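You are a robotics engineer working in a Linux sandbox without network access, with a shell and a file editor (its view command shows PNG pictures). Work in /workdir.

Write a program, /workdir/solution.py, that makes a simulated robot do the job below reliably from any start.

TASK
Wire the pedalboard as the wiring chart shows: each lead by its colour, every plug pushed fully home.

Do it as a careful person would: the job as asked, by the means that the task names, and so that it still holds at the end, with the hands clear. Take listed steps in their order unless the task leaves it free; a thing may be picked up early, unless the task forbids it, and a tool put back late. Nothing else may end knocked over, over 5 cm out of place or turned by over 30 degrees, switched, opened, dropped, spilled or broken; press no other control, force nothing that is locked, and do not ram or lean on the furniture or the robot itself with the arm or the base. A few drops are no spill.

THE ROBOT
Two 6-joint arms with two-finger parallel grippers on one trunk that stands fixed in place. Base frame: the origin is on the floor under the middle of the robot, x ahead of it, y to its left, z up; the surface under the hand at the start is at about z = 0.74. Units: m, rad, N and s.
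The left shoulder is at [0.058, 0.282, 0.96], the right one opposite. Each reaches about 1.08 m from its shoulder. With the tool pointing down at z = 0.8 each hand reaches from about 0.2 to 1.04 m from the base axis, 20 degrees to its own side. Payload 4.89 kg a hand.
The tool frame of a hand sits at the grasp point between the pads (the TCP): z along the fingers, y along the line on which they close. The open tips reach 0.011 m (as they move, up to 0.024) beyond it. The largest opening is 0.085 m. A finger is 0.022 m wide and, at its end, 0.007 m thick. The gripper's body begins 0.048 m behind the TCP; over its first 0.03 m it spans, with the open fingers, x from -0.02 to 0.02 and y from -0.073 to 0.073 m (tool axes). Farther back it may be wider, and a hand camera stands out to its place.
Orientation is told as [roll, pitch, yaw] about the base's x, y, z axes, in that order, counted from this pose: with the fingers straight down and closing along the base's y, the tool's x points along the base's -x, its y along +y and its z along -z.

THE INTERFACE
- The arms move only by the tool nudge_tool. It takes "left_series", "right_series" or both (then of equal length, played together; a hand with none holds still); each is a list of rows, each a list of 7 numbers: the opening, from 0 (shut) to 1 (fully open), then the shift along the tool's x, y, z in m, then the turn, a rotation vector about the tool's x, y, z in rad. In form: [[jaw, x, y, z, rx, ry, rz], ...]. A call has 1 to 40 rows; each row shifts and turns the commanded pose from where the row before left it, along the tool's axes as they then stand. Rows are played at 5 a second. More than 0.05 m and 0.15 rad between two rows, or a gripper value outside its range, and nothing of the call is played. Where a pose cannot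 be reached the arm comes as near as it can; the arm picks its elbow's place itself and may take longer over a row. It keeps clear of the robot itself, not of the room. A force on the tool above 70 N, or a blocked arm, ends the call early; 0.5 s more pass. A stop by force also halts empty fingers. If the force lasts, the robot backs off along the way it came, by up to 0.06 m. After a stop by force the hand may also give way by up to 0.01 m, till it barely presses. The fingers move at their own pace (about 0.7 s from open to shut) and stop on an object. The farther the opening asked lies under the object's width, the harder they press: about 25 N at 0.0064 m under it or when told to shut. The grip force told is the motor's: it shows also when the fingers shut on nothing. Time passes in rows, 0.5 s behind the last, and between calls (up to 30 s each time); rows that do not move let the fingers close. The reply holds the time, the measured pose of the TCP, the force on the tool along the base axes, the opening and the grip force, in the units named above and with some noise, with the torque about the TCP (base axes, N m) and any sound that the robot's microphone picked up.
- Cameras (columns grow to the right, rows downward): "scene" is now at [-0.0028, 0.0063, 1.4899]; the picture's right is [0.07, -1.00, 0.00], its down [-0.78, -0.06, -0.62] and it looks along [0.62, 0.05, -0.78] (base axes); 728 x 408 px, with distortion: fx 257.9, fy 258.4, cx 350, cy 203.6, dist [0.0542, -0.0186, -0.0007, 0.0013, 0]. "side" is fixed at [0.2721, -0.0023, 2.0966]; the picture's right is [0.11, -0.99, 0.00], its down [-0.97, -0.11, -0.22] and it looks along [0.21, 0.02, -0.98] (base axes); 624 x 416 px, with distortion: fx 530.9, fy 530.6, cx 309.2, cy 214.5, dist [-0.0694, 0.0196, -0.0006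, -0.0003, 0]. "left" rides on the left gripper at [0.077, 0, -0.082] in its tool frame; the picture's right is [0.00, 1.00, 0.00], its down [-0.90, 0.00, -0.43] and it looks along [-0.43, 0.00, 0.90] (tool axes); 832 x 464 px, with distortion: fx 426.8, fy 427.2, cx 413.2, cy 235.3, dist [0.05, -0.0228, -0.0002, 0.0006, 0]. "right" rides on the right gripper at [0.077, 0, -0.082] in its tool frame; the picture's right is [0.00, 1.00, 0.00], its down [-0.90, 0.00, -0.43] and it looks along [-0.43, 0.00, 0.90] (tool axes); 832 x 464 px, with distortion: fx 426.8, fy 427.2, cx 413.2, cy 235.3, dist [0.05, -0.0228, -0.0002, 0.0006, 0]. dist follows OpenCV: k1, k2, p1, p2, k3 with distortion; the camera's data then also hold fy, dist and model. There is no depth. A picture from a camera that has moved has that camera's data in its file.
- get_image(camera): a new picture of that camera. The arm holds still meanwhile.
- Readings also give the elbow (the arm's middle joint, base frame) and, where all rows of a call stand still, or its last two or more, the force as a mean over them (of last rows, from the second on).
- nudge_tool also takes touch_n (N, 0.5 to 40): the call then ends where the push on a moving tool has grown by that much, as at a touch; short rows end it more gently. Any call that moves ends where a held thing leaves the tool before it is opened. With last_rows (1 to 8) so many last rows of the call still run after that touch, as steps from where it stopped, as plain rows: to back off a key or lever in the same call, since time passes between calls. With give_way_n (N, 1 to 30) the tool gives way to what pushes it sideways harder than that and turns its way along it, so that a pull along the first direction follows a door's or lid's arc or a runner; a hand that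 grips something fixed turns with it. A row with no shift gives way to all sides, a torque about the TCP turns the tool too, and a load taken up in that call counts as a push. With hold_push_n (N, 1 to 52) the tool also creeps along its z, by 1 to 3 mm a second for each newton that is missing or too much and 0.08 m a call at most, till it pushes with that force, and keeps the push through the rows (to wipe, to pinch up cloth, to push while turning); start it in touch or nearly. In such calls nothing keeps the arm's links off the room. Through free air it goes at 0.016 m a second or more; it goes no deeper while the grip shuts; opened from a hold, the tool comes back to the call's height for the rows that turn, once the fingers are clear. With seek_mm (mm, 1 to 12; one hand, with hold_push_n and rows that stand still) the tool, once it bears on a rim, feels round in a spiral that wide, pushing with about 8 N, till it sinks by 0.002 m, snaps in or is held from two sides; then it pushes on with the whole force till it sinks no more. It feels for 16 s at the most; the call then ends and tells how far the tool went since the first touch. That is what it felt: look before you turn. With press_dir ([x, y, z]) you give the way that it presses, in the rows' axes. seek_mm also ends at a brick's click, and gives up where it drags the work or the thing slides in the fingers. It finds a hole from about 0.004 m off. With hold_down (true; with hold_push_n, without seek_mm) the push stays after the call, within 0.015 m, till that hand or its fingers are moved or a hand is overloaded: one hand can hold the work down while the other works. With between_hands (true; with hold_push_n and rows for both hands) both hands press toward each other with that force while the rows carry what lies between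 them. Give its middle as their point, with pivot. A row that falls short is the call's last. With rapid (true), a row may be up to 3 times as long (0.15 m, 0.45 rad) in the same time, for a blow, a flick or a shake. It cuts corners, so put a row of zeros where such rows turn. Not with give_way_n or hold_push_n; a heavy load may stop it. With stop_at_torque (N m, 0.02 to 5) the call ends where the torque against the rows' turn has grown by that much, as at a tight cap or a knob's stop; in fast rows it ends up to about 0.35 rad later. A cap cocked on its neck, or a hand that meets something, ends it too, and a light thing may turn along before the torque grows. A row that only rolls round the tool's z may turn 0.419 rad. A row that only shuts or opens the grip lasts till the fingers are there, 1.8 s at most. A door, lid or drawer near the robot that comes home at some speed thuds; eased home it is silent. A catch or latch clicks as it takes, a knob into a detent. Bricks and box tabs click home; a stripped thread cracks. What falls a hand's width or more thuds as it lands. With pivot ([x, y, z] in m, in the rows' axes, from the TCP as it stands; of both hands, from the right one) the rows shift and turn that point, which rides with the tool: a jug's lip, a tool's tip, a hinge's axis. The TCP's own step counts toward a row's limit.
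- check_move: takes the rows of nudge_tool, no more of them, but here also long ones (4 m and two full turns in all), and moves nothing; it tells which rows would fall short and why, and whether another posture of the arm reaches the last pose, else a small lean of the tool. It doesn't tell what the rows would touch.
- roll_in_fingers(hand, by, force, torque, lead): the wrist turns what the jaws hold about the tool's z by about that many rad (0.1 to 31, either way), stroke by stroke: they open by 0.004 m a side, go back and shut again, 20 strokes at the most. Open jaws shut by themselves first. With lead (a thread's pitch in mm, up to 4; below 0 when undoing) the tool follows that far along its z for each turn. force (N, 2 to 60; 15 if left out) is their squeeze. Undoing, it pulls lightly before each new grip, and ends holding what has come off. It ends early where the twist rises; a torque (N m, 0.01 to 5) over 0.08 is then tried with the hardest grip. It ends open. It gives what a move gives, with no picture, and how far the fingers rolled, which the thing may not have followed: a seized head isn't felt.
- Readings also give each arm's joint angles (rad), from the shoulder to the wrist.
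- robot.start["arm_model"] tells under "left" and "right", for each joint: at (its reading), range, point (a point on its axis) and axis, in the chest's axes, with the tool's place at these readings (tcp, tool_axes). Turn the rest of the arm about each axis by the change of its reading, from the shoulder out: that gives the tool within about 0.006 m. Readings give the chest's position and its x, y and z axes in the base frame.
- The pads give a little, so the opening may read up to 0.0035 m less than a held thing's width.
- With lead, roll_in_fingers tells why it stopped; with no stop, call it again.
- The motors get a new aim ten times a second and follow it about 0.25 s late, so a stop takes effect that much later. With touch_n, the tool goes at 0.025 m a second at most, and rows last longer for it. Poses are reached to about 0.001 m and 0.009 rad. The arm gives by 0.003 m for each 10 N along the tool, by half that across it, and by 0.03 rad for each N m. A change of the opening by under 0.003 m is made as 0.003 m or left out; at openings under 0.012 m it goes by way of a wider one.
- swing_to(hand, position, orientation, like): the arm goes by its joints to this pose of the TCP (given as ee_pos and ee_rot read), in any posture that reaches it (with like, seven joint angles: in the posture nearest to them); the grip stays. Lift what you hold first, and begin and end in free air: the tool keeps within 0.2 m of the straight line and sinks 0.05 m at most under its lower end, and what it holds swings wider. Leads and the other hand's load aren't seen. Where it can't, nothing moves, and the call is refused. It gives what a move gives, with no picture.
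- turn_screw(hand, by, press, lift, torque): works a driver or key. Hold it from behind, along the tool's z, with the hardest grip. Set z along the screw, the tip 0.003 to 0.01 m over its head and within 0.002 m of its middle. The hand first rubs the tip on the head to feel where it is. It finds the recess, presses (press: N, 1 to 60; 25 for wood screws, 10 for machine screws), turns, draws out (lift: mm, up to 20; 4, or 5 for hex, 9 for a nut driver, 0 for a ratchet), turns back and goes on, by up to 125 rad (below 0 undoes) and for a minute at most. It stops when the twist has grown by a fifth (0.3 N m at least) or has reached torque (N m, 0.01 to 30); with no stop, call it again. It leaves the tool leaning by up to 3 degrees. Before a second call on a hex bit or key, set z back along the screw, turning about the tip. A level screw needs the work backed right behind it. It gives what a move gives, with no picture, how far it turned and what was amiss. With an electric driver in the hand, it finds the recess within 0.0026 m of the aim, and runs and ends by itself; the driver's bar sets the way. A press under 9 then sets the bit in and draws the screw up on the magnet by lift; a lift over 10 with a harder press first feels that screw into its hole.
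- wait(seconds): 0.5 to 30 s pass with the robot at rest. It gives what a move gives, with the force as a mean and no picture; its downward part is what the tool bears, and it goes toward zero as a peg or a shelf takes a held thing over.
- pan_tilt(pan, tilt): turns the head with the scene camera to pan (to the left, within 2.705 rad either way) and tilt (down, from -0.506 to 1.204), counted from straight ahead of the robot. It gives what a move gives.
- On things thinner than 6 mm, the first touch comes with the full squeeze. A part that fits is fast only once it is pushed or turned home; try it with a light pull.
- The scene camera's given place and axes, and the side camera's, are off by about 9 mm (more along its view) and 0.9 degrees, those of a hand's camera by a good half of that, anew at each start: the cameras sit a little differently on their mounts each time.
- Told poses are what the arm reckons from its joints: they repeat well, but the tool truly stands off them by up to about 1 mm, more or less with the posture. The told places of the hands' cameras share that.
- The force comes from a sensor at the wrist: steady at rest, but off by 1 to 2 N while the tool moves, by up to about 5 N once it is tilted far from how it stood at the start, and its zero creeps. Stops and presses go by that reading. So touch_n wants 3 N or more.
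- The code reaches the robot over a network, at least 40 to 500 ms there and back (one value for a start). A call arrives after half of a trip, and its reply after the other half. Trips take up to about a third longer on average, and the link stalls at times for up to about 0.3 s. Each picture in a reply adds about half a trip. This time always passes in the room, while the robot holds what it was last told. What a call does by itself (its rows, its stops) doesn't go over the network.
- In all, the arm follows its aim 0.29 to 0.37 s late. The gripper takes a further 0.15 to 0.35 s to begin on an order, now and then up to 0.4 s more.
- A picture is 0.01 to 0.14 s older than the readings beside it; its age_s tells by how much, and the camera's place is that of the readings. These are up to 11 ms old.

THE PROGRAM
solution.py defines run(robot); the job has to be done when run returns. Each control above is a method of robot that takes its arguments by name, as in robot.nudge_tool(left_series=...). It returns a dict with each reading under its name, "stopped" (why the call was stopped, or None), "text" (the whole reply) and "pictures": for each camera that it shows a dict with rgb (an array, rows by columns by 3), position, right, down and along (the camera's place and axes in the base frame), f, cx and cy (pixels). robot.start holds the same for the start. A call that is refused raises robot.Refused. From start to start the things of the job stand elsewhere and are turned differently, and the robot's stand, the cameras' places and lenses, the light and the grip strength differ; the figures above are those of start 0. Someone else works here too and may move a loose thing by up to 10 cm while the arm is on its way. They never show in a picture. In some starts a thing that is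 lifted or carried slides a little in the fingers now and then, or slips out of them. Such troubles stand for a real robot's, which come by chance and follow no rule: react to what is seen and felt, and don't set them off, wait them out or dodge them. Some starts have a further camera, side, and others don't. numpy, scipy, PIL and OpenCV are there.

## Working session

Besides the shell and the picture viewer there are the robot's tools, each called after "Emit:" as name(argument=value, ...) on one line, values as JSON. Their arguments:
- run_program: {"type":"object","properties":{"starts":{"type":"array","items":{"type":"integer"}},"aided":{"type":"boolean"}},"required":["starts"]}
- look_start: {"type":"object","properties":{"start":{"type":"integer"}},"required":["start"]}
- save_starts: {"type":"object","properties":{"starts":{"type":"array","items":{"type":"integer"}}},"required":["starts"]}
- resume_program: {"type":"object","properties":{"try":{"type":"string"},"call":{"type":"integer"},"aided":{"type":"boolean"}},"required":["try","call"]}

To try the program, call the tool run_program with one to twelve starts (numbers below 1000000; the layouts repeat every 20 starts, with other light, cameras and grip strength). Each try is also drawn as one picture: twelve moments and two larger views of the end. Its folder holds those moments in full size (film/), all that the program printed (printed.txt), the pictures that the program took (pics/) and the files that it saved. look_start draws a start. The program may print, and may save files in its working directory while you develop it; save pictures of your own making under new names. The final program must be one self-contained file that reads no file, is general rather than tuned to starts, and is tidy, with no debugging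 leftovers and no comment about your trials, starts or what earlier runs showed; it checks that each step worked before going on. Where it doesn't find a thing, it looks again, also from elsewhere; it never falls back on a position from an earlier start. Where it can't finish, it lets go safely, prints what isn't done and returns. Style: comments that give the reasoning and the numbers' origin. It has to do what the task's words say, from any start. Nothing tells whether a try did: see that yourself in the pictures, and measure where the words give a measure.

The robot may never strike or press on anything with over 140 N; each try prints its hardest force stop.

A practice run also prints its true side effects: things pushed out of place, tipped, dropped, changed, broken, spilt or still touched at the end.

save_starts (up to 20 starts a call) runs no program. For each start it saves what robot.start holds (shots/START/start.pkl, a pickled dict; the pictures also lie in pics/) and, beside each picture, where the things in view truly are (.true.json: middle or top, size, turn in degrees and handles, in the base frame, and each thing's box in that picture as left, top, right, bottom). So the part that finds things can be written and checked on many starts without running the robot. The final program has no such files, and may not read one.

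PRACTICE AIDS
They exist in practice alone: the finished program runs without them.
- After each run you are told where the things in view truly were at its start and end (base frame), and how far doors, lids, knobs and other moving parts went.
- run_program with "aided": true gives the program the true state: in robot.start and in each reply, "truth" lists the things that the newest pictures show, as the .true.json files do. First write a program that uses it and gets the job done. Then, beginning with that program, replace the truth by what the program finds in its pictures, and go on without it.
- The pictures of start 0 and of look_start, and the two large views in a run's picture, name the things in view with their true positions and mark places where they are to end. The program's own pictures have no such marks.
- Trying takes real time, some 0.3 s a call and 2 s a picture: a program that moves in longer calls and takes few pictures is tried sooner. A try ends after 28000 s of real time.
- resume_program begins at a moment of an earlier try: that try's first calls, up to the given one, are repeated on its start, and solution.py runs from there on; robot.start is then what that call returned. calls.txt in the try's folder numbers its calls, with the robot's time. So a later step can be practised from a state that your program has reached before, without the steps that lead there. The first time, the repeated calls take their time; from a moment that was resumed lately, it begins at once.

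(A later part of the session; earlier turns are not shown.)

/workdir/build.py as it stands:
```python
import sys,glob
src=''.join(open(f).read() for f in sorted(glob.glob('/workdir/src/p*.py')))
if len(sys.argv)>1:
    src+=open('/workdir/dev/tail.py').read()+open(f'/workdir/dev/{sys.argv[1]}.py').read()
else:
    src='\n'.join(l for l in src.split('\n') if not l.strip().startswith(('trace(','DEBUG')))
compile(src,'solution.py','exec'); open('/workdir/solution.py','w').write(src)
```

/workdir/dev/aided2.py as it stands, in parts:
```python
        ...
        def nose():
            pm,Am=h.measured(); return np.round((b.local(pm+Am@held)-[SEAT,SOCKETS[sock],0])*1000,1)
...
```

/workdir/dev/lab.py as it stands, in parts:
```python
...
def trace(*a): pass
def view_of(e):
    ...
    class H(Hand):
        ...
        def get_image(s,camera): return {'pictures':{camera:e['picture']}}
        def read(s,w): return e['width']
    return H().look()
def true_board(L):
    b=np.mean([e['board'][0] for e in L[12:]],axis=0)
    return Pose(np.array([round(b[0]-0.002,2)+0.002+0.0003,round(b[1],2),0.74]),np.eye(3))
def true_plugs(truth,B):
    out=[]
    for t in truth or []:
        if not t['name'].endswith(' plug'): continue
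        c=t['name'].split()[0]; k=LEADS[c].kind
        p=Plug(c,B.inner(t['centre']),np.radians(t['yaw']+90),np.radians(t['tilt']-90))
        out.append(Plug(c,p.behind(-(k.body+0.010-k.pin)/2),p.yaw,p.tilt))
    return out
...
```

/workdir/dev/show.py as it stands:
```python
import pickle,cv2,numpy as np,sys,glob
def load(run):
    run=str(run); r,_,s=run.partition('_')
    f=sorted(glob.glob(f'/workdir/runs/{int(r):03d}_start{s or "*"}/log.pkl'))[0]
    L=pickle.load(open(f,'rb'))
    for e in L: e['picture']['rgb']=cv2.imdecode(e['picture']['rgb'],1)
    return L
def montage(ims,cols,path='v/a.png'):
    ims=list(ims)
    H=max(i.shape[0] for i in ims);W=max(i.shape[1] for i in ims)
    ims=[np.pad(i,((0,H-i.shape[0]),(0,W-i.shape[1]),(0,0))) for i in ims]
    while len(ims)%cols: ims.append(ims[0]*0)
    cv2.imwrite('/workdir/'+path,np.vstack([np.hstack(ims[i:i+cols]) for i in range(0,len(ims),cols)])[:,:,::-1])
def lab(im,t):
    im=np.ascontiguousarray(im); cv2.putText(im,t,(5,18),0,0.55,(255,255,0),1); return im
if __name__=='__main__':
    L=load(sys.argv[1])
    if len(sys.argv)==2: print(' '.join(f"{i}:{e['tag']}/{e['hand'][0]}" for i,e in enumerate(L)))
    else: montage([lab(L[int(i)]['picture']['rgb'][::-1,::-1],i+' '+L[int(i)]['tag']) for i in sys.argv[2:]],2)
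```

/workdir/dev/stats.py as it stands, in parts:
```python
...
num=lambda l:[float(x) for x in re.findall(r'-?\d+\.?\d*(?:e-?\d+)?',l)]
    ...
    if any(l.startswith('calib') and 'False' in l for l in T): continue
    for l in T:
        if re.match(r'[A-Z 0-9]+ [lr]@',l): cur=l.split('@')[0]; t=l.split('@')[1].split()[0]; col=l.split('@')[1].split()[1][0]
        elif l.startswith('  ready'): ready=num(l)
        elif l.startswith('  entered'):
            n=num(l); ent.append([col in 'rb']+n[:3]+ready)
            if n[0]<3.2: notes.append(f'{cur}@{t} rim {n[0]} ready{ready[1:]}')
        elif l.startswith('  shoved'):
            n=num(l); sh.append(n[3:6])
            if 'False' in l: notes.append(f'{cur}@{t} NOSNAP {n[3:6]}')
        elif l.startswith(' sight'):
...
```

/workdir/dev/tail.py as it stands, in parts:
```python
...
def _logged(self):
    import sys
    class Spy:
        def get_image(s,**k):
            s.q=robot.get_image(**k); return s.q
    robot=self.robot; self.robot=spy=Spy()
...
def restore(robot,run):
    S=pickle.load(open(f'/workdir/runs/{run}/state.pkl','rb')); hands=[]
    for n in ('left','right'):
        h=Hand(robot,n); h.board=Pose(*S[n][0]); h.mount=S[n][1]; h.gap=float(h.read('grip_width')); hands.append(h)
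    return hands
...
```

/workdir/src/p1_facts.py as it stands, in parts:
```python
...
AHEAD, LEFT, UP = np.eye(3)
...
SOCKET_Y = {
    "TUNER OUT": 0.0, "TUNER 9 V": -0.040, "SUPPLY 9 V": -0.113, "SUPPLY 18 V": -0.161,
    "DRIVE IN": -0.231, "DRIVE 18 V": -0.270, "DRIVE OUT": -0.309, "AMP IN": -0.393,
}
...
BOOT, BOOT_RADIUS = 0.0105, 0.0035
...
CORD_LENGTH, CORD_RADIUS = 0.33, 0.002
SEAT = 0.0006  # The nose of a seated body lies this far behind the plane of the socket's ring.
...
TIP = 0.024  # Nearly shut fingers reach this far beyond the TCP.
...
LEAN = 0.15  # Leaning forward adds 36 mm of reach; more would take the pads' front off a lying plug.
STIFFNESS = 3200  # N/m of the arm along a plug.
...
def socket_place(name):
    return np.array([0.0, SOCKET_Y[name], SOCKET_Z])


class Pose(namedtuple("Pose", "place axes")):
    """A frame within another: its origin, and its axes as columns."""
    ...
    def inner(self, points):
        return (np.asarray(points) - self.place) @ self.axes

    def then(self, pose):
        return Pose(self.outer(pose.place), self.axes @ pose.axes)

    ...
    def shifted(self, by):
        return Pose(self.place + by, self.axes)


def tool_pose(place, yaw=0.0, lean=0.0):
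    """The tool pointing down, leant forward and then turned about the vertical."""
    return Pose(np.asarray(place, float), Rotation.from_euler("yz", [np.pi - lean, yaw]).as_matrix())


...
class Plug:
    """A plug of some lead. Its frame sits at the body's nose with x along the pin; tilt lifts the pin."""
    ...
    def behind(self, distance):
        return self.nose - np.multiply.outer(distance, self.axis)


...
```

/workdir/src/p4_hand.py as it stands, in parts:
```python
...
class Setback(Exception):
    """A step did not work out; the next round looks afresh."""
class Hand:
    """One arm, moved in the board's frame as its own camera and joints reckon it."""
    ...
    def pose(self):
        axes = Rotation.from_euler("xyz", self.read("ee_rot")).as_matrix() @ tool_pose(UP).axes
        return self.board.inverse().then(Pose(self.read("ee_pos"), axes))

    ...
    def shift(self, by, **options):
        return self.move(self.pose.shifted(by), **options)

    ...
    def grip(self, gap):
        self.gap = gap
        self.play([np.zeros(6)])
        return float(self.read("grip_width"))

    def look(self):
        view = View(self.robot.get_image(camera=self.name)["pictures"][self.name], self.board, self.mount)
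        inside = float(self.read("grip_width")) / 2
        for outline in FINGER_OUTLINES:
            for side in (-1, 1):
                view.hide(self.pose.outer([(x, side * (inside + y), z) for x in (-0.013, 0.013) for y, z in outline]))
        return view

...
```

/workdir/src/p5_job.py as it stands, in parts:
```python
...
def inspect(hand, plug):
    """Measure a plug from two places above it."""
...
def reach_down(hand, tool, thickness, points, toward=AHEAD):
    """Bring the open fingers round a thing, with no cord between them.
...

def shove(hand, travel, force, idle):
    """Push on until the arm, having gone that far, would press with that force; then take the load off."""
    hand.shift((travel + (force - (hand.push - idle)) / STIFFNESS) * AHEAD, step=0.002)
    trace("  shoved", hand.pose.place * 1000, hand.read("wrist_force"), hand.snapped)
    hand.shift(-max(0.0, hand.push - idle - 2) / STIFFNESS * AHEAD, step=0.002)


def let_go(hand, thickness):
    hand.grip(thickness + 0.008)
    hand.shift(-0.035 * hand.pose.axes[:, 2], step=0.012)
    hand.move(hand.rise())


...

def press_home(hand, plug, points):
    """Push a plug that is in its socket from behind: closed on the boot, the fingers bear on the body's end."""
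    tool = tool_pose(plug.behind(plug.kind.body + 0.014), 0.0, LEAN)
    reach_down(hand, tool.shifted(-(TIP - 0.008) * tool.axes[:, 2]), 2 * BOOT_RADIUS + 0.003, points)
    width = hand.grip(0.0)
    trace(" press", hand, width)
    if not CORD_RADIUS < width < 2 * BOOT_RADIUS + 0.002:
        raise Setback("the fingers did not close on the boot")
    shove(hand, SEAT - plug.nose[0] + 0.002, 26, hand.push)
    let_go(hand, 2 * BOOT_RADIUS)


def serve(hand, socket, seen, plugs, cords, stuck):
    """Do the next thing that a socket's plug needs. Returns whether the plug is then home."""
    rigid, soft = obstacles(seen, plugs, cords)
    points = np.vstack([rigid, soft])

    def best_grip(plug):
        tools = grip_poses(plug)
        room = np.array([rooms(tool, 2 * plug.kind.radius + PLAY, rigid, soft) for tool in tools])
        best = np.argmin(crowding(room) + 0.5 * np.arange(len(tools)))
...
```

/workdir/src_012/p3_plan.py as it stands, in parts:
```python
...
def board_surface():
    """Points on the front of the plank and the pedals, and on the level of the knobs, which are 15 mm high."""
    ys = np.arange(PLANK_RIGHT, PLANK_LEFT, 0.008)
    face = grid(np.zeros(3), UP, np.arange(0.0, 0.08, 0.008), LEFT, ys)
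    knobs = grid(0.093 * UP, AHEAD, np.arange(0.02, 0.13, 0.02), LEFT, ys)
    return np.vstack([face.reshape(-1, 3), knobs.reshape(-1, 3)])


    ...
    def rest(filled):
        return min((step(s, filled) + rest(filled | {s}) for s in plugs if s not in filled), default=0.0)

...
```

```bash
cd /workdir; cat > dev/ends.py <<'EOF'
import sys; exec(open('/workdir/dev/lab.py').read())
import pickle,os
for d in sorted(glob.glob(f'/workdir/runs/{int(sys.argv[1]):03d}_*')):
    L=pickle.load(open(d+'/log.pkl','rb')); B=true_board(L)
    P=true_plugs(L[-1]['truth'],B)+true_plugs(L[-3]['truth'],B)
    seen={}
    for p in P:
        s=min(SOCKET_Y,key=lambda s:abs(SOCKET_Y[s]-p.nose[1])); seen.setdefault(s,p)
    print(d[-8:],' '.join('%5.1f'%(seen[s].nose[0]*1000) if s in seen else '  -  ' for s in SOCKET_Y))
EOF
python3 dev/ends.py 13;  python3 dev/ends.py 12; grep -h check runs/013_start15/trace.txt
```

```text
_start10   0.7   0.7   0.7   0.7   0.7   0.7   0.7   0.7
_start11   0.7   0.7   0.7   0.7   0.7   0.7   0.7   0.7
_start12   0.7   0.7   0.7   0.7   0.7   0.7   0.7   0.7
_start13   0.7   0.7   0.7   0.7   0.7   0.7   0.7   0.7
_start14   0.7   0.7   0.7   0.7   0.7   0.7   0.7   0.7
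_start15   0.7   0.7   0.7   0.7   0.7   0.7  -0.3   0.7
_start16   0.7   0.7   0.7   0.7   0.7   0.7   0.7   0.7
_start17   0.7   0.7   0.7   0.7   0.7   0.7   0.7   0.7
_start18   0.7   0.7   0.7   0.7   0.7   0.7   0.7   0.7
_start19   0.7   0.7   0.7   0.7   0.7   0.7   0.7   0.7
2_start1   0.7   0.7   0.7   0.7   0.7   0.7   0.7   0.7
_start10 -176.3 -173.3 -60.3 -125.6 -65.3 -101.5   -   -83.7
2_start2   0.7   0.7   0.7   0.7   0.7   0.7   0.7   0.7
2_start3   0.7   0.7   0.7   0.7   0.7   0.7   0.7   0.7
2_start5   0.7   0.7   0.7   0.7   0.7   0.7   0.7   0.7
2_start6   0.7   0.7   0.7   0.7   0.7   0.7   0.7   0.7
2_start7   0.7   0.7   0.7   0.7   0.7   0.7   0.7   0.7
2_start9   0.7   0.7   0.7   0.7   0.7   0.7   0.7   0.7
 check SUPPLY 18 V w[   1.2 -161.8   40.4] y-0.9 t-1.4 0.8486
 check TUNER OUT r[ 1. -0. 41.] y0.2 t-0.5 0.9117
 check TUNER 9 V y[  1.  -40.1  40.7] y-0.4 t-2.1 0.916
 check SUPPLY 9 V y[   1.1 -113.5   40.7] y-0.5 t-0.4 0.9079
 check AMP IN b[   1.  -392.9   41.4] y-0.1 t0.6 0.9357
 check DRIVE OUT b[   0.1 -308.7   40.9] y-0.2 t-0.0 0.9218
 check DRIVE 18 V w[   0.8 -269.9   40.9] y-0.1 t-2.8 0.8949
 check DRIVE IN r[   1.1 -230.5   40.9] y0.0 t0.0 0.9209
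```

```bash
cd /workdir; sed -n '12,60p' runs/013_start14/trace.txt | cut -c1-190; echo ======; sed -n '12,50p' runs/013_start15/trace.txt | cut -c1-190; grep -n "DRIVE OUT\|press" runs/013_start15/trace.txt | cut -c1-150
```

```text
calibrated r@35 0.8632 True [734.5 221.6 741.3] -6.706 [ 0.4 -1.4 -2.1 -1.1 -5.3  2.2]
  matches r[0.75, 0.74, 0.04, 0.02] y[0.72, 0.72, 0.04, 0.02] w[0.72, 0.71, 0.39, 0.32] b[0.82, 0.81, 0.12, 0.01]
round 8 0 [(2.3, 'DRIVE OUT'), (2.4, 'TUNER OUT'), (2.4, 'DRIVE 18 V')]
DRIVE OUT r@57 b[-122.4 -412.     6.2] y-7.5 t0.1
  rooms 0 [78 43 44] [78 43 40] [78 44 41]
 inspect r@68 b[-118.9 -410.2    3.7] y-7.6 t3.3 0.9034
  rooms 0 [80 40 44] [80 34 35] [80 32 29]
  entry [-0. -0.  0.] 43.84
DRIVE OUT: something is under the fingers
  matches r[0.75, 0.73, 0.04, 0.02] y[0.71, 0.69, 0.48, 0.4] w[0.72, 0.71, 0.38, 0.27] b[0.82, 0.8, 0.13, 0.01]
round 8 0 [(2.4, 'TUNER OUT'), (2.4, 'DRIVE 18 V'), (4.0, 'SUPPLY 18 V')]
TUNER OUT l@95 r[-90.8 -48.    5.1] y6.6 t0.7
  rooms 0 [40 37 35] [42 39 38] [42 39 36]
 inspect l@106 r[-91.  -47.    6.9] y7.0 t0.5 0.875
  rooms 0 [39 38 34] [43 40 38] [43 40 37]
  entry [-0. -0.  0.] 46.67
 pick l@116 [ 0.9  0.8 -0.2] 0.0141 29.3
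  withdraw 0
 sight l@124 0.6652 [-0.2  0.5 -0.2] [-0.  -0.2] [-0.1 -0.  -0.1]
  ready [-2.4  0.1  0.3]
  entered [20.4  0.2 -0.2] [ 1.3 -0.3 -1.3] 0.4003
  shoved [-15.7  -0.4  59.9] [-15.2   0.2   0.2] True
  matches r[0.76, 0.74, 0.04] y[0.73, 0.65, 0.04, 0.01] w[0.72, 0.7, 0.39, 0.32] b[0.81, 0.81, 0.13, 0.02]
round 8 1 [(2.7, 'DRIVE 18 V'), (4.6, 'SUPPLY 9 V'), (5.3, 'SUPPLY 18 V')]
DRIVE 18 V r@153 w[ -51.5 -232.     4.6] y6.5 t0.4
  rooms 0 [34 37 42] [34 37 42] [34 37 42]
 inspect r@163 w[ -51.1 -229.9    4.1] y6.2 t1.6 0.8415
  rooms 0 [32 34 39] [32 35 39] [32 35 39]
  entry [-0. -0.  0.] 43.1
 pick r@174 [-0.3 -0.3  2.1] 0.012 29.2
  withdraw 0
 sight r@181 0.5615 [0.3 2.1 0.3] [-0.4  0.2] [-0.   0.6  0. ]
  ready [-3.4  0.3  0.7]
  entered [ 6.3  0.4 -0.4] [-0.5 -0.4 -0.9] -0.102
  shoved [ -19.8 -271.2   62.5] [-21.4  -2.3   2.2] False
  matches r[0.73, 0.72, 0.04] y[0.71, 0.61, 0.03, 0.02] w[0.77, 0.68, 0.36, 0.29] b[0.8, 0.8, 0.13, 0.01]
round 8 1 [(2.7, 'DRIVE IN'), (5.0, 'SUPPLY 9 V'), (5.3, 'SUPPLY 18 V')]
DRIVE IN r@209 r[ -72.8 -170.2    5.2] y-18.2 t0.9
  rooms 0 [21 20 12] [18 17 13] [21 16 15]
 inspect r@220 r[ -73.1 -169.5    6.3] y-18.1 t0.9 0.8751
  rooms 0 [21 20 13] [20 17 15] [24 16 16]
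  entry [-0. -0.  0.] 30.27
 pick r@231 [0.3 0.4 0.6] 0.0141 28.6
  withdraw 0
 sight r@239 0.6715 [0.6 2.3 0.6] [-0.5 -0.2] [-0.   0.6  0. ]
  ready [-2.4  0.8  1. ]
  entered [15.1  0.2  0.1] [ 2.8 -0.5 -1.9] -0.7013
  shoved [ -17.8 -231.9   59.8] [-13.2  -3.7  -0.7] True
  matches r[0.75, 0.72] y[0.72, 0.64, 0.03, 0.01] w[0.77, 0.67, 0.03] b[0.81, 0.8, 0.12, 0.02]
======
calibrated r@38 0.8462 True [733.  170.7 740.8] -3.091 [  0.2   1.7  -6.6  -2.1 -14.6   1.4]
  matches r[0.78, 0.75, 0.04, 0.01] y[0.8, 0.78, 0.01, 0.01] w[0.78, 0.78, 0.02, 0.01] b[0.81, 0.8, 0.12, 0.02]
round 8 0 [(0.9, 'DRIVE OUT'), (1.0, 'AMP IN'), (1.0, 'DRIVE 18 V')]
DRIVE OUT r@60 b[ -55.3 -327.2    5.9] y3.0 t0.4
  rooms 0 [32 39 51] [32 31 45] [27 28 38]
 inspect r@72 b[ -54.2 -326.1    5.9] y3.0 t1.0 0.909
  rooms 0 [32 40 52] [31 32 46] [26 27 39]
  entry [-0. -0.  0.] 44.25
 pick r@82 [-0.2 -1.   0.6] 0.0139 21.5
  withdraw 0
 sight r@90 0.6869 [0.4 0.9 0.4] [-0.3  0.9] [ 0.1 -0.   0.1]
  ready [-3.3  0.5  0.6]
  entered [14.3  0.1 -0.5] [ 1.2 -0.1 -0.7] -0.5
  shoved [ -18.1 -309.5   59.3] [-10.3  -1.5  -1.9] False
  matches r[0.79, 0.74, 0.04, 0.01] y[0.79, 0.76, 0.02, 0.01] w[0.78, 0.78, 0.02, 0.01] b[0.82, 0.81, 0.11]
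round 8 1 [(0.9, 'AMP IN'), (1.3, 'DRIVE IN'), (1.6, 'DRIVE 18 V')]
AMP IN r@120 b[ -47.9 -450.4    5.7] y-4.4 t-0.2
  rooms 0 [47 46 50] [55 47 59] [64 48 68]
 inspect r@133 b[ -47.  -448.2    6.3] y-4.0 t1.2 0.8822
  rooms 0 [46 42 50] [54 44 59] [62 45 68]
  entry [-0.  0.  0.] 46.73
 pick r@145 [ 0.3 -0.2  0.7] 0.0136 22.1
  withdraw 0
 sight r@154 0.6359 [0.4 0.8 0.4] [-0.5  0.2] [ 0.2 -0.   0.3]
  ready [-2.9  0.2  0.1]
  entered [15.9 -0.1  0.2] [ 5.1 -0.5 -1.3] -0.1994
  shoved [ -16.1 -393.7   60.1] [-10.3  -2.8   0.5] True
  matches r[0.77, 0.72, 0.03, 0.02] y[0.77, 0.74, 0.01, 0.0] w[0.76, 0.76, 0.02, 0.01] b[0.88, 0.82]
round 8 2 [(2.5, 'DRIVE IN'), (2.6, 'SUPPLY 9 V'), (2.8, 'DRIVE 18 V')]
DRIVE IN r@183 r[ -52.1 -176.3    5.6] y-5.0 t0.3
  rooms 0 [35 42 46] [26 35 38] [17 26 39]
 inspect r@195 r[ -52.2 -175.8    6.4] y-4.9 t0.7 0.9092
  rooms 0 [35 41 46] [26 35 38] [17 26 38]
  entry [-0. -0.  0.] 35.16
 pick r@206 [ 0.6 -0.7 -0.1] 0.0139 21.3
  withdraw 0
 sight r@214 0.673 [0.4 1.1 0.4] [-0.1  0.3] [ 0.   0.2 -0. ]
  ready [-2.6  0.6  0.4]
  entered [19.5  0.3  0.1] [-0.2  0.3  0.3] -0.1991
14:round 8 0 [(0.9, 'DRIVE OUT'), (1.0, 'AMP IN'), (1.0, 'DRIVE 18 V')]
15:DRIVE OUT r@60 b[ -55.3 -327.2    5.9] y3.0 t0.4
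123: check DRIVE OUT b[   0.1 -308.7   40.9] y-0.2 t-0.0 0.9218
```

```bash
cd /workdir; cat > /tmp/a.py <<'EOF'
exec(open('/workdir/dev/lab.py').read())
L=load('13_14'); B=true_board(L)
print(B.place)
for i,e in enumerate(L):
    if e['tag']=='calibrate': continue
    P=[p for p in true_plugs(e['truth'],B) if p.colour=='white' and p.nose[1]<-0.2]
    if 160<e['time']<560 and e['hand']=='right': print(i,e['tag'],round(e['time']),[(p.nose*1000,round(np.degrees(p.yaw)),round(np.degrees(p.tilt))) for p in P])
EOF
python3 /tmp/a.py; grep -n "" runs/013_start14/calls.txt | awk -F: '$1>=300 && $1<=330' | cut -c1-220; python3 - <<'EOF'
import glob,re,numpy as np
for f in sorted(glob.glob('/workdir/runs/01[23]_*/trace.txt')):
    o=[];ff=[]
    for l in open(f):
        if l.startswith(' pick'): ff.append(float(l.split()[-1])); w=float(l.split()[-2]); h=l.split()[1][0]
        if l.startswith('  shoved'): o.append('%s%s%3.0f'%(h,'J' if w>0.013 else 'b',-float(l.split('[')[2].split()[0])))
    if ff: print(f[14:26],round(np.mean(ff)),' '.join(sorted(o)))
EOF
```

```text
[0.7 0.2 0.7]
33 inspect 162 [(array([ -52.4, -230.6,    6. ]), 6, 0)]
34 inspect 163 [(array([ -52.4, -230.6,    6. ]), 6, 0)]
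35 sight 181 [(array([ -23.3, -268.2,   42.8]), -1, -1)]
36 survey 198 [(array([  -4.3, -269.5,   40.7]), -2, 3)]
38 survey 204 [(array([  -4.3, -269.5,   40.7]), -2, 3)]
40 survey 209 [(array([  -4.3, -269.5,   40.7]), -2, 3)]
42 inspect 219 [(array([  -4.3, -269.5,   40.7]), -2, 3)]
43 inspect 220 [(array([  -4.3, -269.5,   40.7]), -2, 3)]
44 sight 239 [(array([  -4.3, -269.5,   40.7]), -2, 3)]
45 survey 257 [(array([  -4.3, -269.5,   40.7]), -2, 3)]
47 survey 262 [(array([  -4.3, -269.5,   40.7]), -2, 3)]
49 survey 266 [(array([  -4.3, -269.5,   40.7]), -2, 3)]
56 survey 322 [(array([  -4.3, -269.5,   40.7]), -2, 3)]
58 survey 326 [(array([  -4.3, -269.5,   40.7]), -2, 3)]
60 survey 330 [(array([  -4.3, -269.5,   40.7]), -2, 3)]
65 survey 380 [(array([  -4.3, -269.5,   40.7]), -2, 3)]
67 survey 384 [(array([  -4.3, -269.5,   40.7]), -2, 3)]
69 survey 388 [(array([  -4.3, -269.5,   40.7]), -2, 3)]
74 survey 444 [(array([  -4.3, -269.5,   40.7]), -2, 3)]
76 survey 448 [(array([  -4.3, -269.5,   40.7]), -2, 3)]
78 survey 452 [(array([  -4.3, -269.5,   40.7]), -2, 3)]
79 inspect 459 [(array([  -4.3, -269.5,   40.7]), -2, 3)]
80 inspect 460 [(array([  -4.3, -269.5,   40.7]), -2, 3)]
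81 survey 480 [(array([ -13.3, -268.8,    6. ]), 1, 0)]
83 survey 486 [(array([ -13.3, -268.8,    6. ]), 1, 0)]
85 survey 491 [(array([ -13.3, -268.8,    6. ]), 1, 0)]
87 inspect 501 [(array([ -13.3, -268.8,    6. ]), 1, 0)]
88 inspect 502 [(array([ -13.3, -268.8,    6. ]), 1, 0)]
89 sight 520 [(array([ -22.3, -268. ,   41. ]), 0, 0)]
90 survey 536 [(array([   0.7, -270.2,   40.5]), -1, 2)]
92 survey 542 [(array([   0.7, -270.2,   40.5]), -1, 2)]
94 survey 546 [(array([   0.7, -270.2,   40.5]), -1, 2)]
96 inspect 557 [(array([   0.7, -270.2,   40.5]), -1, 2)]
97 inspect 558 [(array([   0.7, -270.2,   40.5]), -1, 2)]
300:300 473.6 s nudge_tool
301:301 475.3 s nudge_tool
302:302 476.5 s nudge_tool
303:303 477.6 s nudge_tool
304:304 480.0 s nudge_tool
305:305 480.1 s get_image
306:306 484.0 s nudge_tool
307:307 484.1 s get_image
308:308 486.0 s nudge_tool
309:309 486.2 s get_image
310:310 488.9 s nudge_tool
311:311 489.0 s get_image
312:312 490.9 s nudge_tool
313:313 491.0 s get_image
314:314 492.9 s nudge_tool
315:315 493.0 s get_image
316:316 498.7 s nudge_tool
317:317 501.2 s nudge_tool
318:318 501.2 s get_image
319:319 502.4 s nudge_tool
320:320 502.4 s get_image
321:321 503.5 s nudge_tool
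322:322 507.1 s nudge_tool
323:323 508.6 s nudge_tool
324:324 510.8 s nudge_tool
325:325 512.1 s nudge_tool
326:326 512.9 s nudge_tool
327:327 519.9 s nudge_tool
328:328 520.0 s get_image
329:329 521.2 s nudge_tool
330:330 522.0 s nudge_tool
012_start1/t 40 lJ 15 lb 17 lb 17 lb 18 rJ 17 rJ 20 rJ 25 rb 17
012_start10/ 28 rJ 12
012_start2/t 42 lJ 20 lb 16 lb 16 lb 18 rJ 16 rJ 18 rJ 18 rb 19
012_start3/t 31 lJ 15 lb 14 lb 16 rJ 16 rJ 18 rJ 21 rb 13 rb 17
012_start5/t 34 lJ 16 lJ 17 lJ 17 lb 16 lb 18 lb 18 lb 18 rJ 18
012_start6/t 24 lJ 18 lJ 18 lb 13 lb 16 lb 18 lb 20 rJ 14 rJ 18
012_start7/t 41 lJ 20 lb 17 lb 17 lb 20 rJ 13 rJ 15 rJ 18 rb 19
012_start9/t 39 lJ 18 lb 17 lb 18 rJ 17 rJ 18 rJ 22 rb 16 rb 16
013_start10/ 37 lJ 19 lJ 21 lb 16 lb 17 lb 18 lb 19 rJ 19 rJ 23
013_start11/ 43 lJ 21 lJ 22 lb 15 lb 16 lb 19 lb 20 rJ 16 rJ 16
013_start12/ 35 lJ 18 lb 19 lb 21 lb 23 rJ 17 rJ 18 rJ 21 rb 18
013_start13/ 43 lJ 23 lJ 25 lb 17 lb 17 lb 19 lb 20 rJ 16 rJ 20
013_start14/ 29 lJ 15 lb 14 lb 15 lb 18 lb 34 rJ 10 rJ 12 rJ 13 rJ 23 rb 13 rb 21
013_start15/ 22 lJ 13 lb 13 lb 15 lb 15 rJ 10 rJ 10 rJ 16 rb 13
013_start16/ 28 lJ 15 lb 17 lb 19 lb 21 rJ 16 rJ 20 rJ 22 rb 22
013_start17/ 34 lJ 13 lJ 19 lb 16 lb 18 lb 19 rJ 17 rJ 21 rb 18
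013_start18/ 31 lJ 17 lJ 18 lb 15 lb 18 lb 18 rJ 12 rJ 15 rb 15
013_start19/ 29 lJ 11 lb 17 lb 18 lb 19 rJ 12 rJ 14 rJ 15 rb 17
```

```bash
cd /workdir; cat > /tmp/a.py <<'EOF'
exec(open('/workdir/dev/lab.py').read())
import pickle
np.set_printoptions(precision=2)
for d in sorted(glob.glob('/workdir/runs/013_*')):
    L=pickle.load(open(d+'/log.pkl','rb')); out={}
    for e in L:
        if e['tag']=='calibrate': continue
        B=Pose(*e['board']); T=B.then(Pose(*e['tool']))
        out.setdefault((e['tag'],e['hand']),[]).append(T.inner(e['picture']['position'])*1000)
    ages=[e['picture'].get('age_s',-1) for e in L]
    t=[float(l.split()[1]) for l in open(d+'/calls.txt') if l[0].isdigit()]; n=[l.split()[3] for l in open(d+'/calls.txt') if l[0].isdigit()]
    lat=np.median([b-a for a,b,k in zip(t,t[1:],n[1:]) if k=='get_image'])
    print(d[-7:],'age %.2f..%.2f'%(min(ages),max(ages)),'lat %.2f'%lat,*[f'{k[0][:4]}{k[1][0]}{np.std(v,axis=0)}' for k,v in sorted(out.items()) if k[0] in('inspect','sight')])
EOF
python3 /tmp/a.py
```

```text
start10 age 0.01..0.05 lat 0.40 inspl[0.24 0.37 0.35] inspr[0.18 0.23 0.67] sighl[0.18 0.08 0.33] sighr[0.   0.05 0.04]
start11 age 0.01..0.05 lat 0.10 inspl[0.17 0.26 0.65] inspr[0.23 0.29 0.24] sighl[0.13 0.17 0.15] sighr[0.09 0.14 0.05]
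start12 age 0.01..0.05 lat 0.20 inspl[0.31 0.44 0.39] inspr[0.42 0.38 0.45] sighl[0.15 0.05 0.08] sighr[0.15 0.09 0.24]
start13 age 0.08..0.11 lat 0.20 inspl[0.42 0.23 0.29] inspr[0.29 0.21 0.18] sighl[0.15 0.14 0.18] sighr[0.1  0.08 0.04]
start14 age 0.07..0.10 lat 0.10 inspl[0.17 0.24 0.18] inspr[0.28 0.35 0.43] sighl[0.24 0.07 0.16] sighr[0.15 0.12 0.02]
start15 age 0.10..0.13 lat 0.10 inspl[0.27 0.26 0.07] inspr[0.38 0.2  0.3 ] sighl[0.19 0.12 0.29] sighr[0.05 0.11 0.19]
start16 age 0.02..0.05 lat 0.10 inspl[0.24 0.24 0.37] inspr[0.25 0.23 0.22] sighl[0.23 0.16 0.16] sighr[0.17 0.14 0.17]
start17 age 0.01..0.05 lat 0.20 inspl[0.22 0.26 0.36] inspr[0.1  0.22 0.19] sighl[0.24 0.1  0.1 ] sighr[0.09 0.13 0.09]
start18 age 0.02..0.06 lat 0.10 inspl[0.23 0.33 0.32] inspr[0.11 0.46 0.37] sighl[0.14 0.08 0.09] sighr[0.11 0.17 0.2 ]
start19 age 0.09..0.12 lat 0.20 inspl[0.15 0.26 0.16] inspr[0.23 0.19 0.19] sighl[0.04 0.24 0.06] sighr[0.04 0.18 0.22]
```

```bash
cd /workdir; python3 - <<'EOF'
p='src/p4_hand.py'; s=open(p).read()
s=s.replace('''    def look(self):
        view =''','''    def look(self):
        """A picture is older than the pose that comes with it, so the arm first has to come to rest."""
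        self.reply = self.robot.wait(seconds=0.5)
        view =''')
open(p,'w').write(s)

p='src/p5_job.py'; s=open(p).read()
old=s[s.index('def shove('):s.index('def let_go(')]
new='''def shove(hand, travel, force, idle):
    """Push on by `travel` and until the arm presses with that force; then take the load off."""
    limit = hand.pose.place[0] + travel + 0.002  # Beyond this the plug is sliding through the fingers.
    for ahead in (travel, 0.0, 0.0):
        hand.shift((ahead + (force - (hand.push - idle)) / STIFFNESS) * AHEAD, step=0.002)
        trace("  shoved", hand.pose.place * 1000, hand.read("wrist_force"), hand.snapped, (hand.pose.place[0] - limit + 0.002) * 1000)
        if hand.push - idle > force - 2 or hand.pose.place[0] > limit:
            break
    hand.shift(-max(0.0, hand.push - idle - 2) / STIFFNESS * AHEAD, step=0.002)


'''
s=s.replace(old,new); open(p,'w').write(s)
p='dev/tail.py'; s=open(p).read()
s=s.replace('''    class Spy:
''','''    class Spy:
        def wait(s,**k): return robot.wait(**k)
''');open(p,'w').write(s)
p='dev/lab.py'; s=open(p).read()
s=s.replace('''        def read(s,w)''','''        def wait(s,seconds): return {}
        def read(s,w)''');open(p,'w').write(s)
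EOF
sed -n '108,135p' runs/013_start14/calls.txt | tr '\n' ';'; ls dev; grep -n "sight\|185\|18[0-9]\." runs/013_start14/calls.txt | head
```

```text
108 174.2 s nudge_tool;109 175.1 s nudge_tool;110 181.2 s nudge_tool;111 181.3 s get_image;112 182.4 s nudge_tool;113 183.3 s nudge_tool;114 184.1 s nudge_tool;115 185.0 s nudge_tool;116 185.8 s nudge_tool;117 188.5 s nudge_tool;118 190.4 s nudge_tool;119 191.8 s nudge_tool;120 193.5 s nudge_tool;121 194.8 s nudge_tool;122 195.6 s nudge_tool;123 198.1 s nudge_tool;124 198.1 s get_image;125 202.1 s nudge_tool;126 202.1 s get_image;127 204.2 s nudge_tool;128 204.3 s get_image;129 207.0 s nudge_tool;130 207.1 s get_image;131 209.0 s nudge_tool;132 209.1 s get_image;133 211.0 s nudge_tool;134 211.1 s get_image;135 217.1 s nudge_tool;__pycache__
aided2.py
core.py
ends.py
full.py
geo0.py
lab.py
lib0.py
plan.py
rig.py
show.py
stats.py
t1.py
t2.py
t3.py
t4.py
t5.py
t6.py
tail.py
x1.py
x2.py
110:110 181.2 s nudge_tool
111:111 181.3 s get_image
112:112 182.4 s nudge_tool
113:113 183.3 s nudge_tool
114:114 184.1 s nudge_tool
115:115 185.0 s nudge_tool
116:116 185.8 s nudge_tool
117:117 188.5 s nudge_tool
185:185 295.5 s nudge_tool
```

```bash
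cd /workdir; cat > dev/x3.py <<'EOF'
def run(robot):
    h=restore(robot,'013_start14')[1]; h.gap=0.0
    def tr():
        q=robot.get_image(camera='right'); t=[t for t in q['truth'] if t['name']=='white plug' and t['centre'][1]<0][0]
        return [round(x*1000) for x in t['centre']],t['yaw'],t['tilt']
    trace(h.pose.place*1000,h.read('wrist_force'),tr())
    for i in range(12):
        h.shift(0.001*AHEAD,step=0.001)
        trace(i,h.pose.place*1000,h.read('wrist_force'),h.snapped,tr() if i%3==2 else '')
EOF
python3 build.py x3
```

```text
(no output)
```

Emit:
resume_program(try="013_start14", call=117, aided=true)

```text
start 14: the program ran to its end; ended at 201 s after 17 calls; force stops 0; side effects: pb white lead b is still touched; picture: runs/014_start14/film.png
truly, at the start (base frame, m): yellow lead middle [0.598, 0.342, 0.743]; yellow plug middle [0.72, 0.35, 0.746], turned -116.0 degrees; yellow plug middle [0.668, 0.242, 0.746], turned -116.0 degrees; red lead middle [0.525, 0.101, 0.744]; red plug middle [0.634, 0.172, 0.747], turned -83.0 degrees; red plug middle [0.649, 0.055, 0.747], turned -87.0 degrees; white lead middle [0.554, 0.037, 0.743]; white plug middle [0.654, 0.108, 0.746], turned -84.0 degrees; white plug middle [0.667, -0.012, 0.746], turned -84.0 degrees; blue lead middle [0.479, -0.234, 0.742]; blue plug middle [0.602, -0.189, 0.747], turned -97.0 degrees; blue plug middle [0.587, -0.307, 0.747], turned -97.0 degrees; wiring chart middle [0.952, -0.027, 0.885], turned -90.0 degrees
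truly, at the end (base frame, m): yellow lead middle [0.598, 0.342, 0.743]; yellow plug middle [0.72, 0.35, 0.746], turned -116.0 degrees; yellow plug middle [0.668, 0.242, 0.746], turned -116.0 degrees; red lead middle [0.582, 0.164, 0.753]; red plug middle [0.726, 0.22, 0.781], turned -90.0 degrees; red plug middle [0.652, 0.054, 0.747], turned -108.0 degrees; white lead middle [0.586, 0.02, 0.755]; white plug middle [0.654, 0.11, 0.746], turned -89.0 degrees; white plug middle [0.719, -0.05, 0.782], turned -90.0 degrees; blue lead middle [0.479, -0.234, 0.742]; blue plug middle [0.602, -0.189, 0.747], turned -97.0 degrees; blue plug middle [0.587, -0.307, 0.747], turned -97.0 degrees; wiring chart middle [0.952, -0.027, 0.885], turned -90.0 degrees
[ -23.  -271.4   62.8] [-0.5 -0.4 -0.9] ([714, -50, 783], -90.0, 84)
0 [ -22.9 -271.4   62.9] [-3.1 -0.7 -1.8] False 
1 [ -22.8 -271.4   63. ] [-6.5 -1.8 -1.5] False 
2 [ -22.8 -271.5   63. ] [-9.8  0.   0.8] False ([714, -50, 784], -90.0, 83)
3 [ -22.5 -271.5   63. ] [-12.1  -0.5   1.3] False 
4 [ -22.  -271.3   62.9] [-14.3  -0.8   1.8] False 
5 [ -21.9 -271.3   62.9] [-15.5  -0.7   1.9] False ([714, -50, 784], -90.0, 83)
6 [ -21.5 -271.4   62.7] [-17.1  -0.8   2.8] False 
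7 [ -20.6 -271.4   62.4] [-18.7  -1.2   3.1] False 
8 [ -20.1 -271.4   62.3] [-18.6  -1.5   0.4] False ([715, -50, 783], -90.0, 84)
9 [ -19.  -271.1   62.1] [-20.8  -2.5   1.6] False 
10 [ -15.5 -271.3   61.5] [-12.7  -1.   -0.5] True 
11 [ -15.5 -271.3   61.5] [-12.9  -0.9  -0.7] True ([719, -50, 782], -90.0, 86)
```

```bash
cd /workdir; python3 - <<'EOF'
p='src/p5_job.py'; s=open(p).read()
old=s[s.index('def press_home('):s.index('def serve(')]
new='''def press_home(hand, plug, socket, points):
    """Push a plug that is in its socket from behind: closed on the boot, the fingers bear on the body's end."""
    boot = plug.behind(plug.kind.body + 0.014)
    tool = tool_pose(boot, 0.0, LEAN)
    reach_down(hand, tool.shifted(-(TIP - 0.008) * tool.axes[:, 2]), 2 * BOOT_RADIUS + 0.003, points)
    width = hand.grip(0.0)
    trace(" press", hand, width)
    if not CORD_RADIUS < width < 2 * BOOT_RADIUS + 0.002:
        raise Setback("the fingers did not close on the boot")
    hand.shift((socket_place(socket) - boot) * [0, 1, 1])  # A plug that sags would jam.
    shove(hand, SEAT - plug.nose[0] + 0.002, 26, hand.push)
    let_go(hand, 2 * BOOT_RADIUS)


'''
s=s.replace(old,new).replace("press_home(hand, plug, points)","press_home(hand, plug, socket, points)"); open(p,'w').write(s)
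EOF
cat > dev/x3.py <<'EOF'
def run(robot):
    h=restore(robot,'013_start14')[1]; h.gap=0.0
    def tr():
        q=robot.get_image(camera='right'); t=[t for t in q['truth'] if t['name']=='white plug' and t['centre'][1]<0][0]
        return [round(x*1000) for x in t['centre']],t['yaw'],t['tilt']
    p=inspect(h,Plug('white',[-0.003,-0.271,0.040],0,0.05))
    trace(tr())
    _g=Hand.grip
    def g(s,gap):
        w=_g(s,gap); trace('grip',gap,w,s.pose.place*1000,tr()); return w
    Hand.grip=g
    press_home(h,p,'DRIVE 18 V',board_surface())
    trace(tr())
EOF
python3 build.py x3
```

```text
(no output)
```

Emit:
resume_program(try="013_start14", call=128, aided=true)

```text
start 14: the program ran to its end; ended at 229 s after 22 calls; force stops 0; side effects: none; picture: runs/015_start14/film.png
truly, at the start (base frame, m): yellow lead middle [0.598, 0.342, 0.743]; yellow plug middle [0.72, 0.35, 0.746], turned -116.0 degrees; yellow plug middle [0.668, 0.242, 0.746], turned -116.0 degrees; red lead middle [0.525, 0.101, 0.744]; red plug middle [0.634, 0.172, 0.747], turned -83.0 degrees; red plug middle [0.649, 0.055, 0.747], turned -87.0 degrees; white lead middle [0.554, 0.037, 0.743]; white plug middle [0.654, 0.108, 0.746], turned -84.0 degrees; white plug middle [0.667, -0.012, 0.746], turned -84.0 degrees; blue lead middle [0.479, -0.234, 0.742]; blue plug middle [0.602, -0.189, 0.747], turned -97.0 degrees; blue plug middle [0.587, -0.307, 0.747], turned -97.0 degrees; wiring chart middle [0.952, -0.027, 0.885], turned -90.0 degrees
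truly, at the end (base frame, m): yellow lead middle [0.598, 0.342, 0.743]; yellow plug middle [0.72, 0.35, 0.746], turned -116.0 degrees; yellow plug middle [0.668, 0.242, 0.746], turned -116.0 degrees; red lead middle [0.581, 0.164, 0.753]; red plug middle [0.726, 0.22, 0.781], turned -90.0 degrees; red plug middle [0.652, 0.054, 0.747], turned -108.0 degrees; white lead middle [0.586, 0.021, 0.752]; white plug middle [0.654, 0.11, 0.746], turned -89.0 degrees; white plug middle [0.72, -0.049, 0.781], turned -92.0 degrees; blue lead middle [0.479, -0.234, 0.742]; blue plug middle [0.602, -0.189, 0.747], turned -97.0 degrees; blue plug middle [0.587, -0.307, 0.747], turned -97.0 degrees; wiring chart middle [0.952, -0.027, 0.885], turned -90.0 degrees
 inspect r@210 w[  -4.  -269.5   40.5] y-1.5 t3.5 0.8572
([715, -49, 780], -92.0, 93)
  entry [-0. -0.  0.] 29.4
grip 0.02 0.02 [ -48.5 -268.6   66.9] ([715, -49, 780], -92.0, 93)
grip 0 0.0072 [ -46.5 -269.    53. ] ([715, -48, 780], -94.0, 94)
 press r@220 0.0072
  shoved [ -41.2 -270.    54.4] [-29.6  -2.5   2.2] True -0.8522
grip 0.015 0.0147 [ -41.5 -270.4   54.3] ([720, -49, 781], -92.0, 91)
([720, -49, 781], -92.0, 91)
```

```bash
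cd /workdir; python3 - <<'EOF'
p='dev/stats.py'; s=open(p).read()
s=s.replace("""            n=num(l); sh.append(n[3:6])
            if 'False' in l: notes.append(f'{cur}@{t} NOSNAP {n[3:6]}')""","""            n=num(l)
            if prev.startswith('  shoved'): sh.pop()
            sh.append(n[3:7])
            if 'False' in l: notes.append(f'{cur}@{t} NOSNAP {n[3:7]}')""").replace("    for l in T:\n","    for prev,l in zip(['']+T,T):\n")
open(p,'w').write(s)
EOF
python3 build.py full
```

```text
(no output)
```

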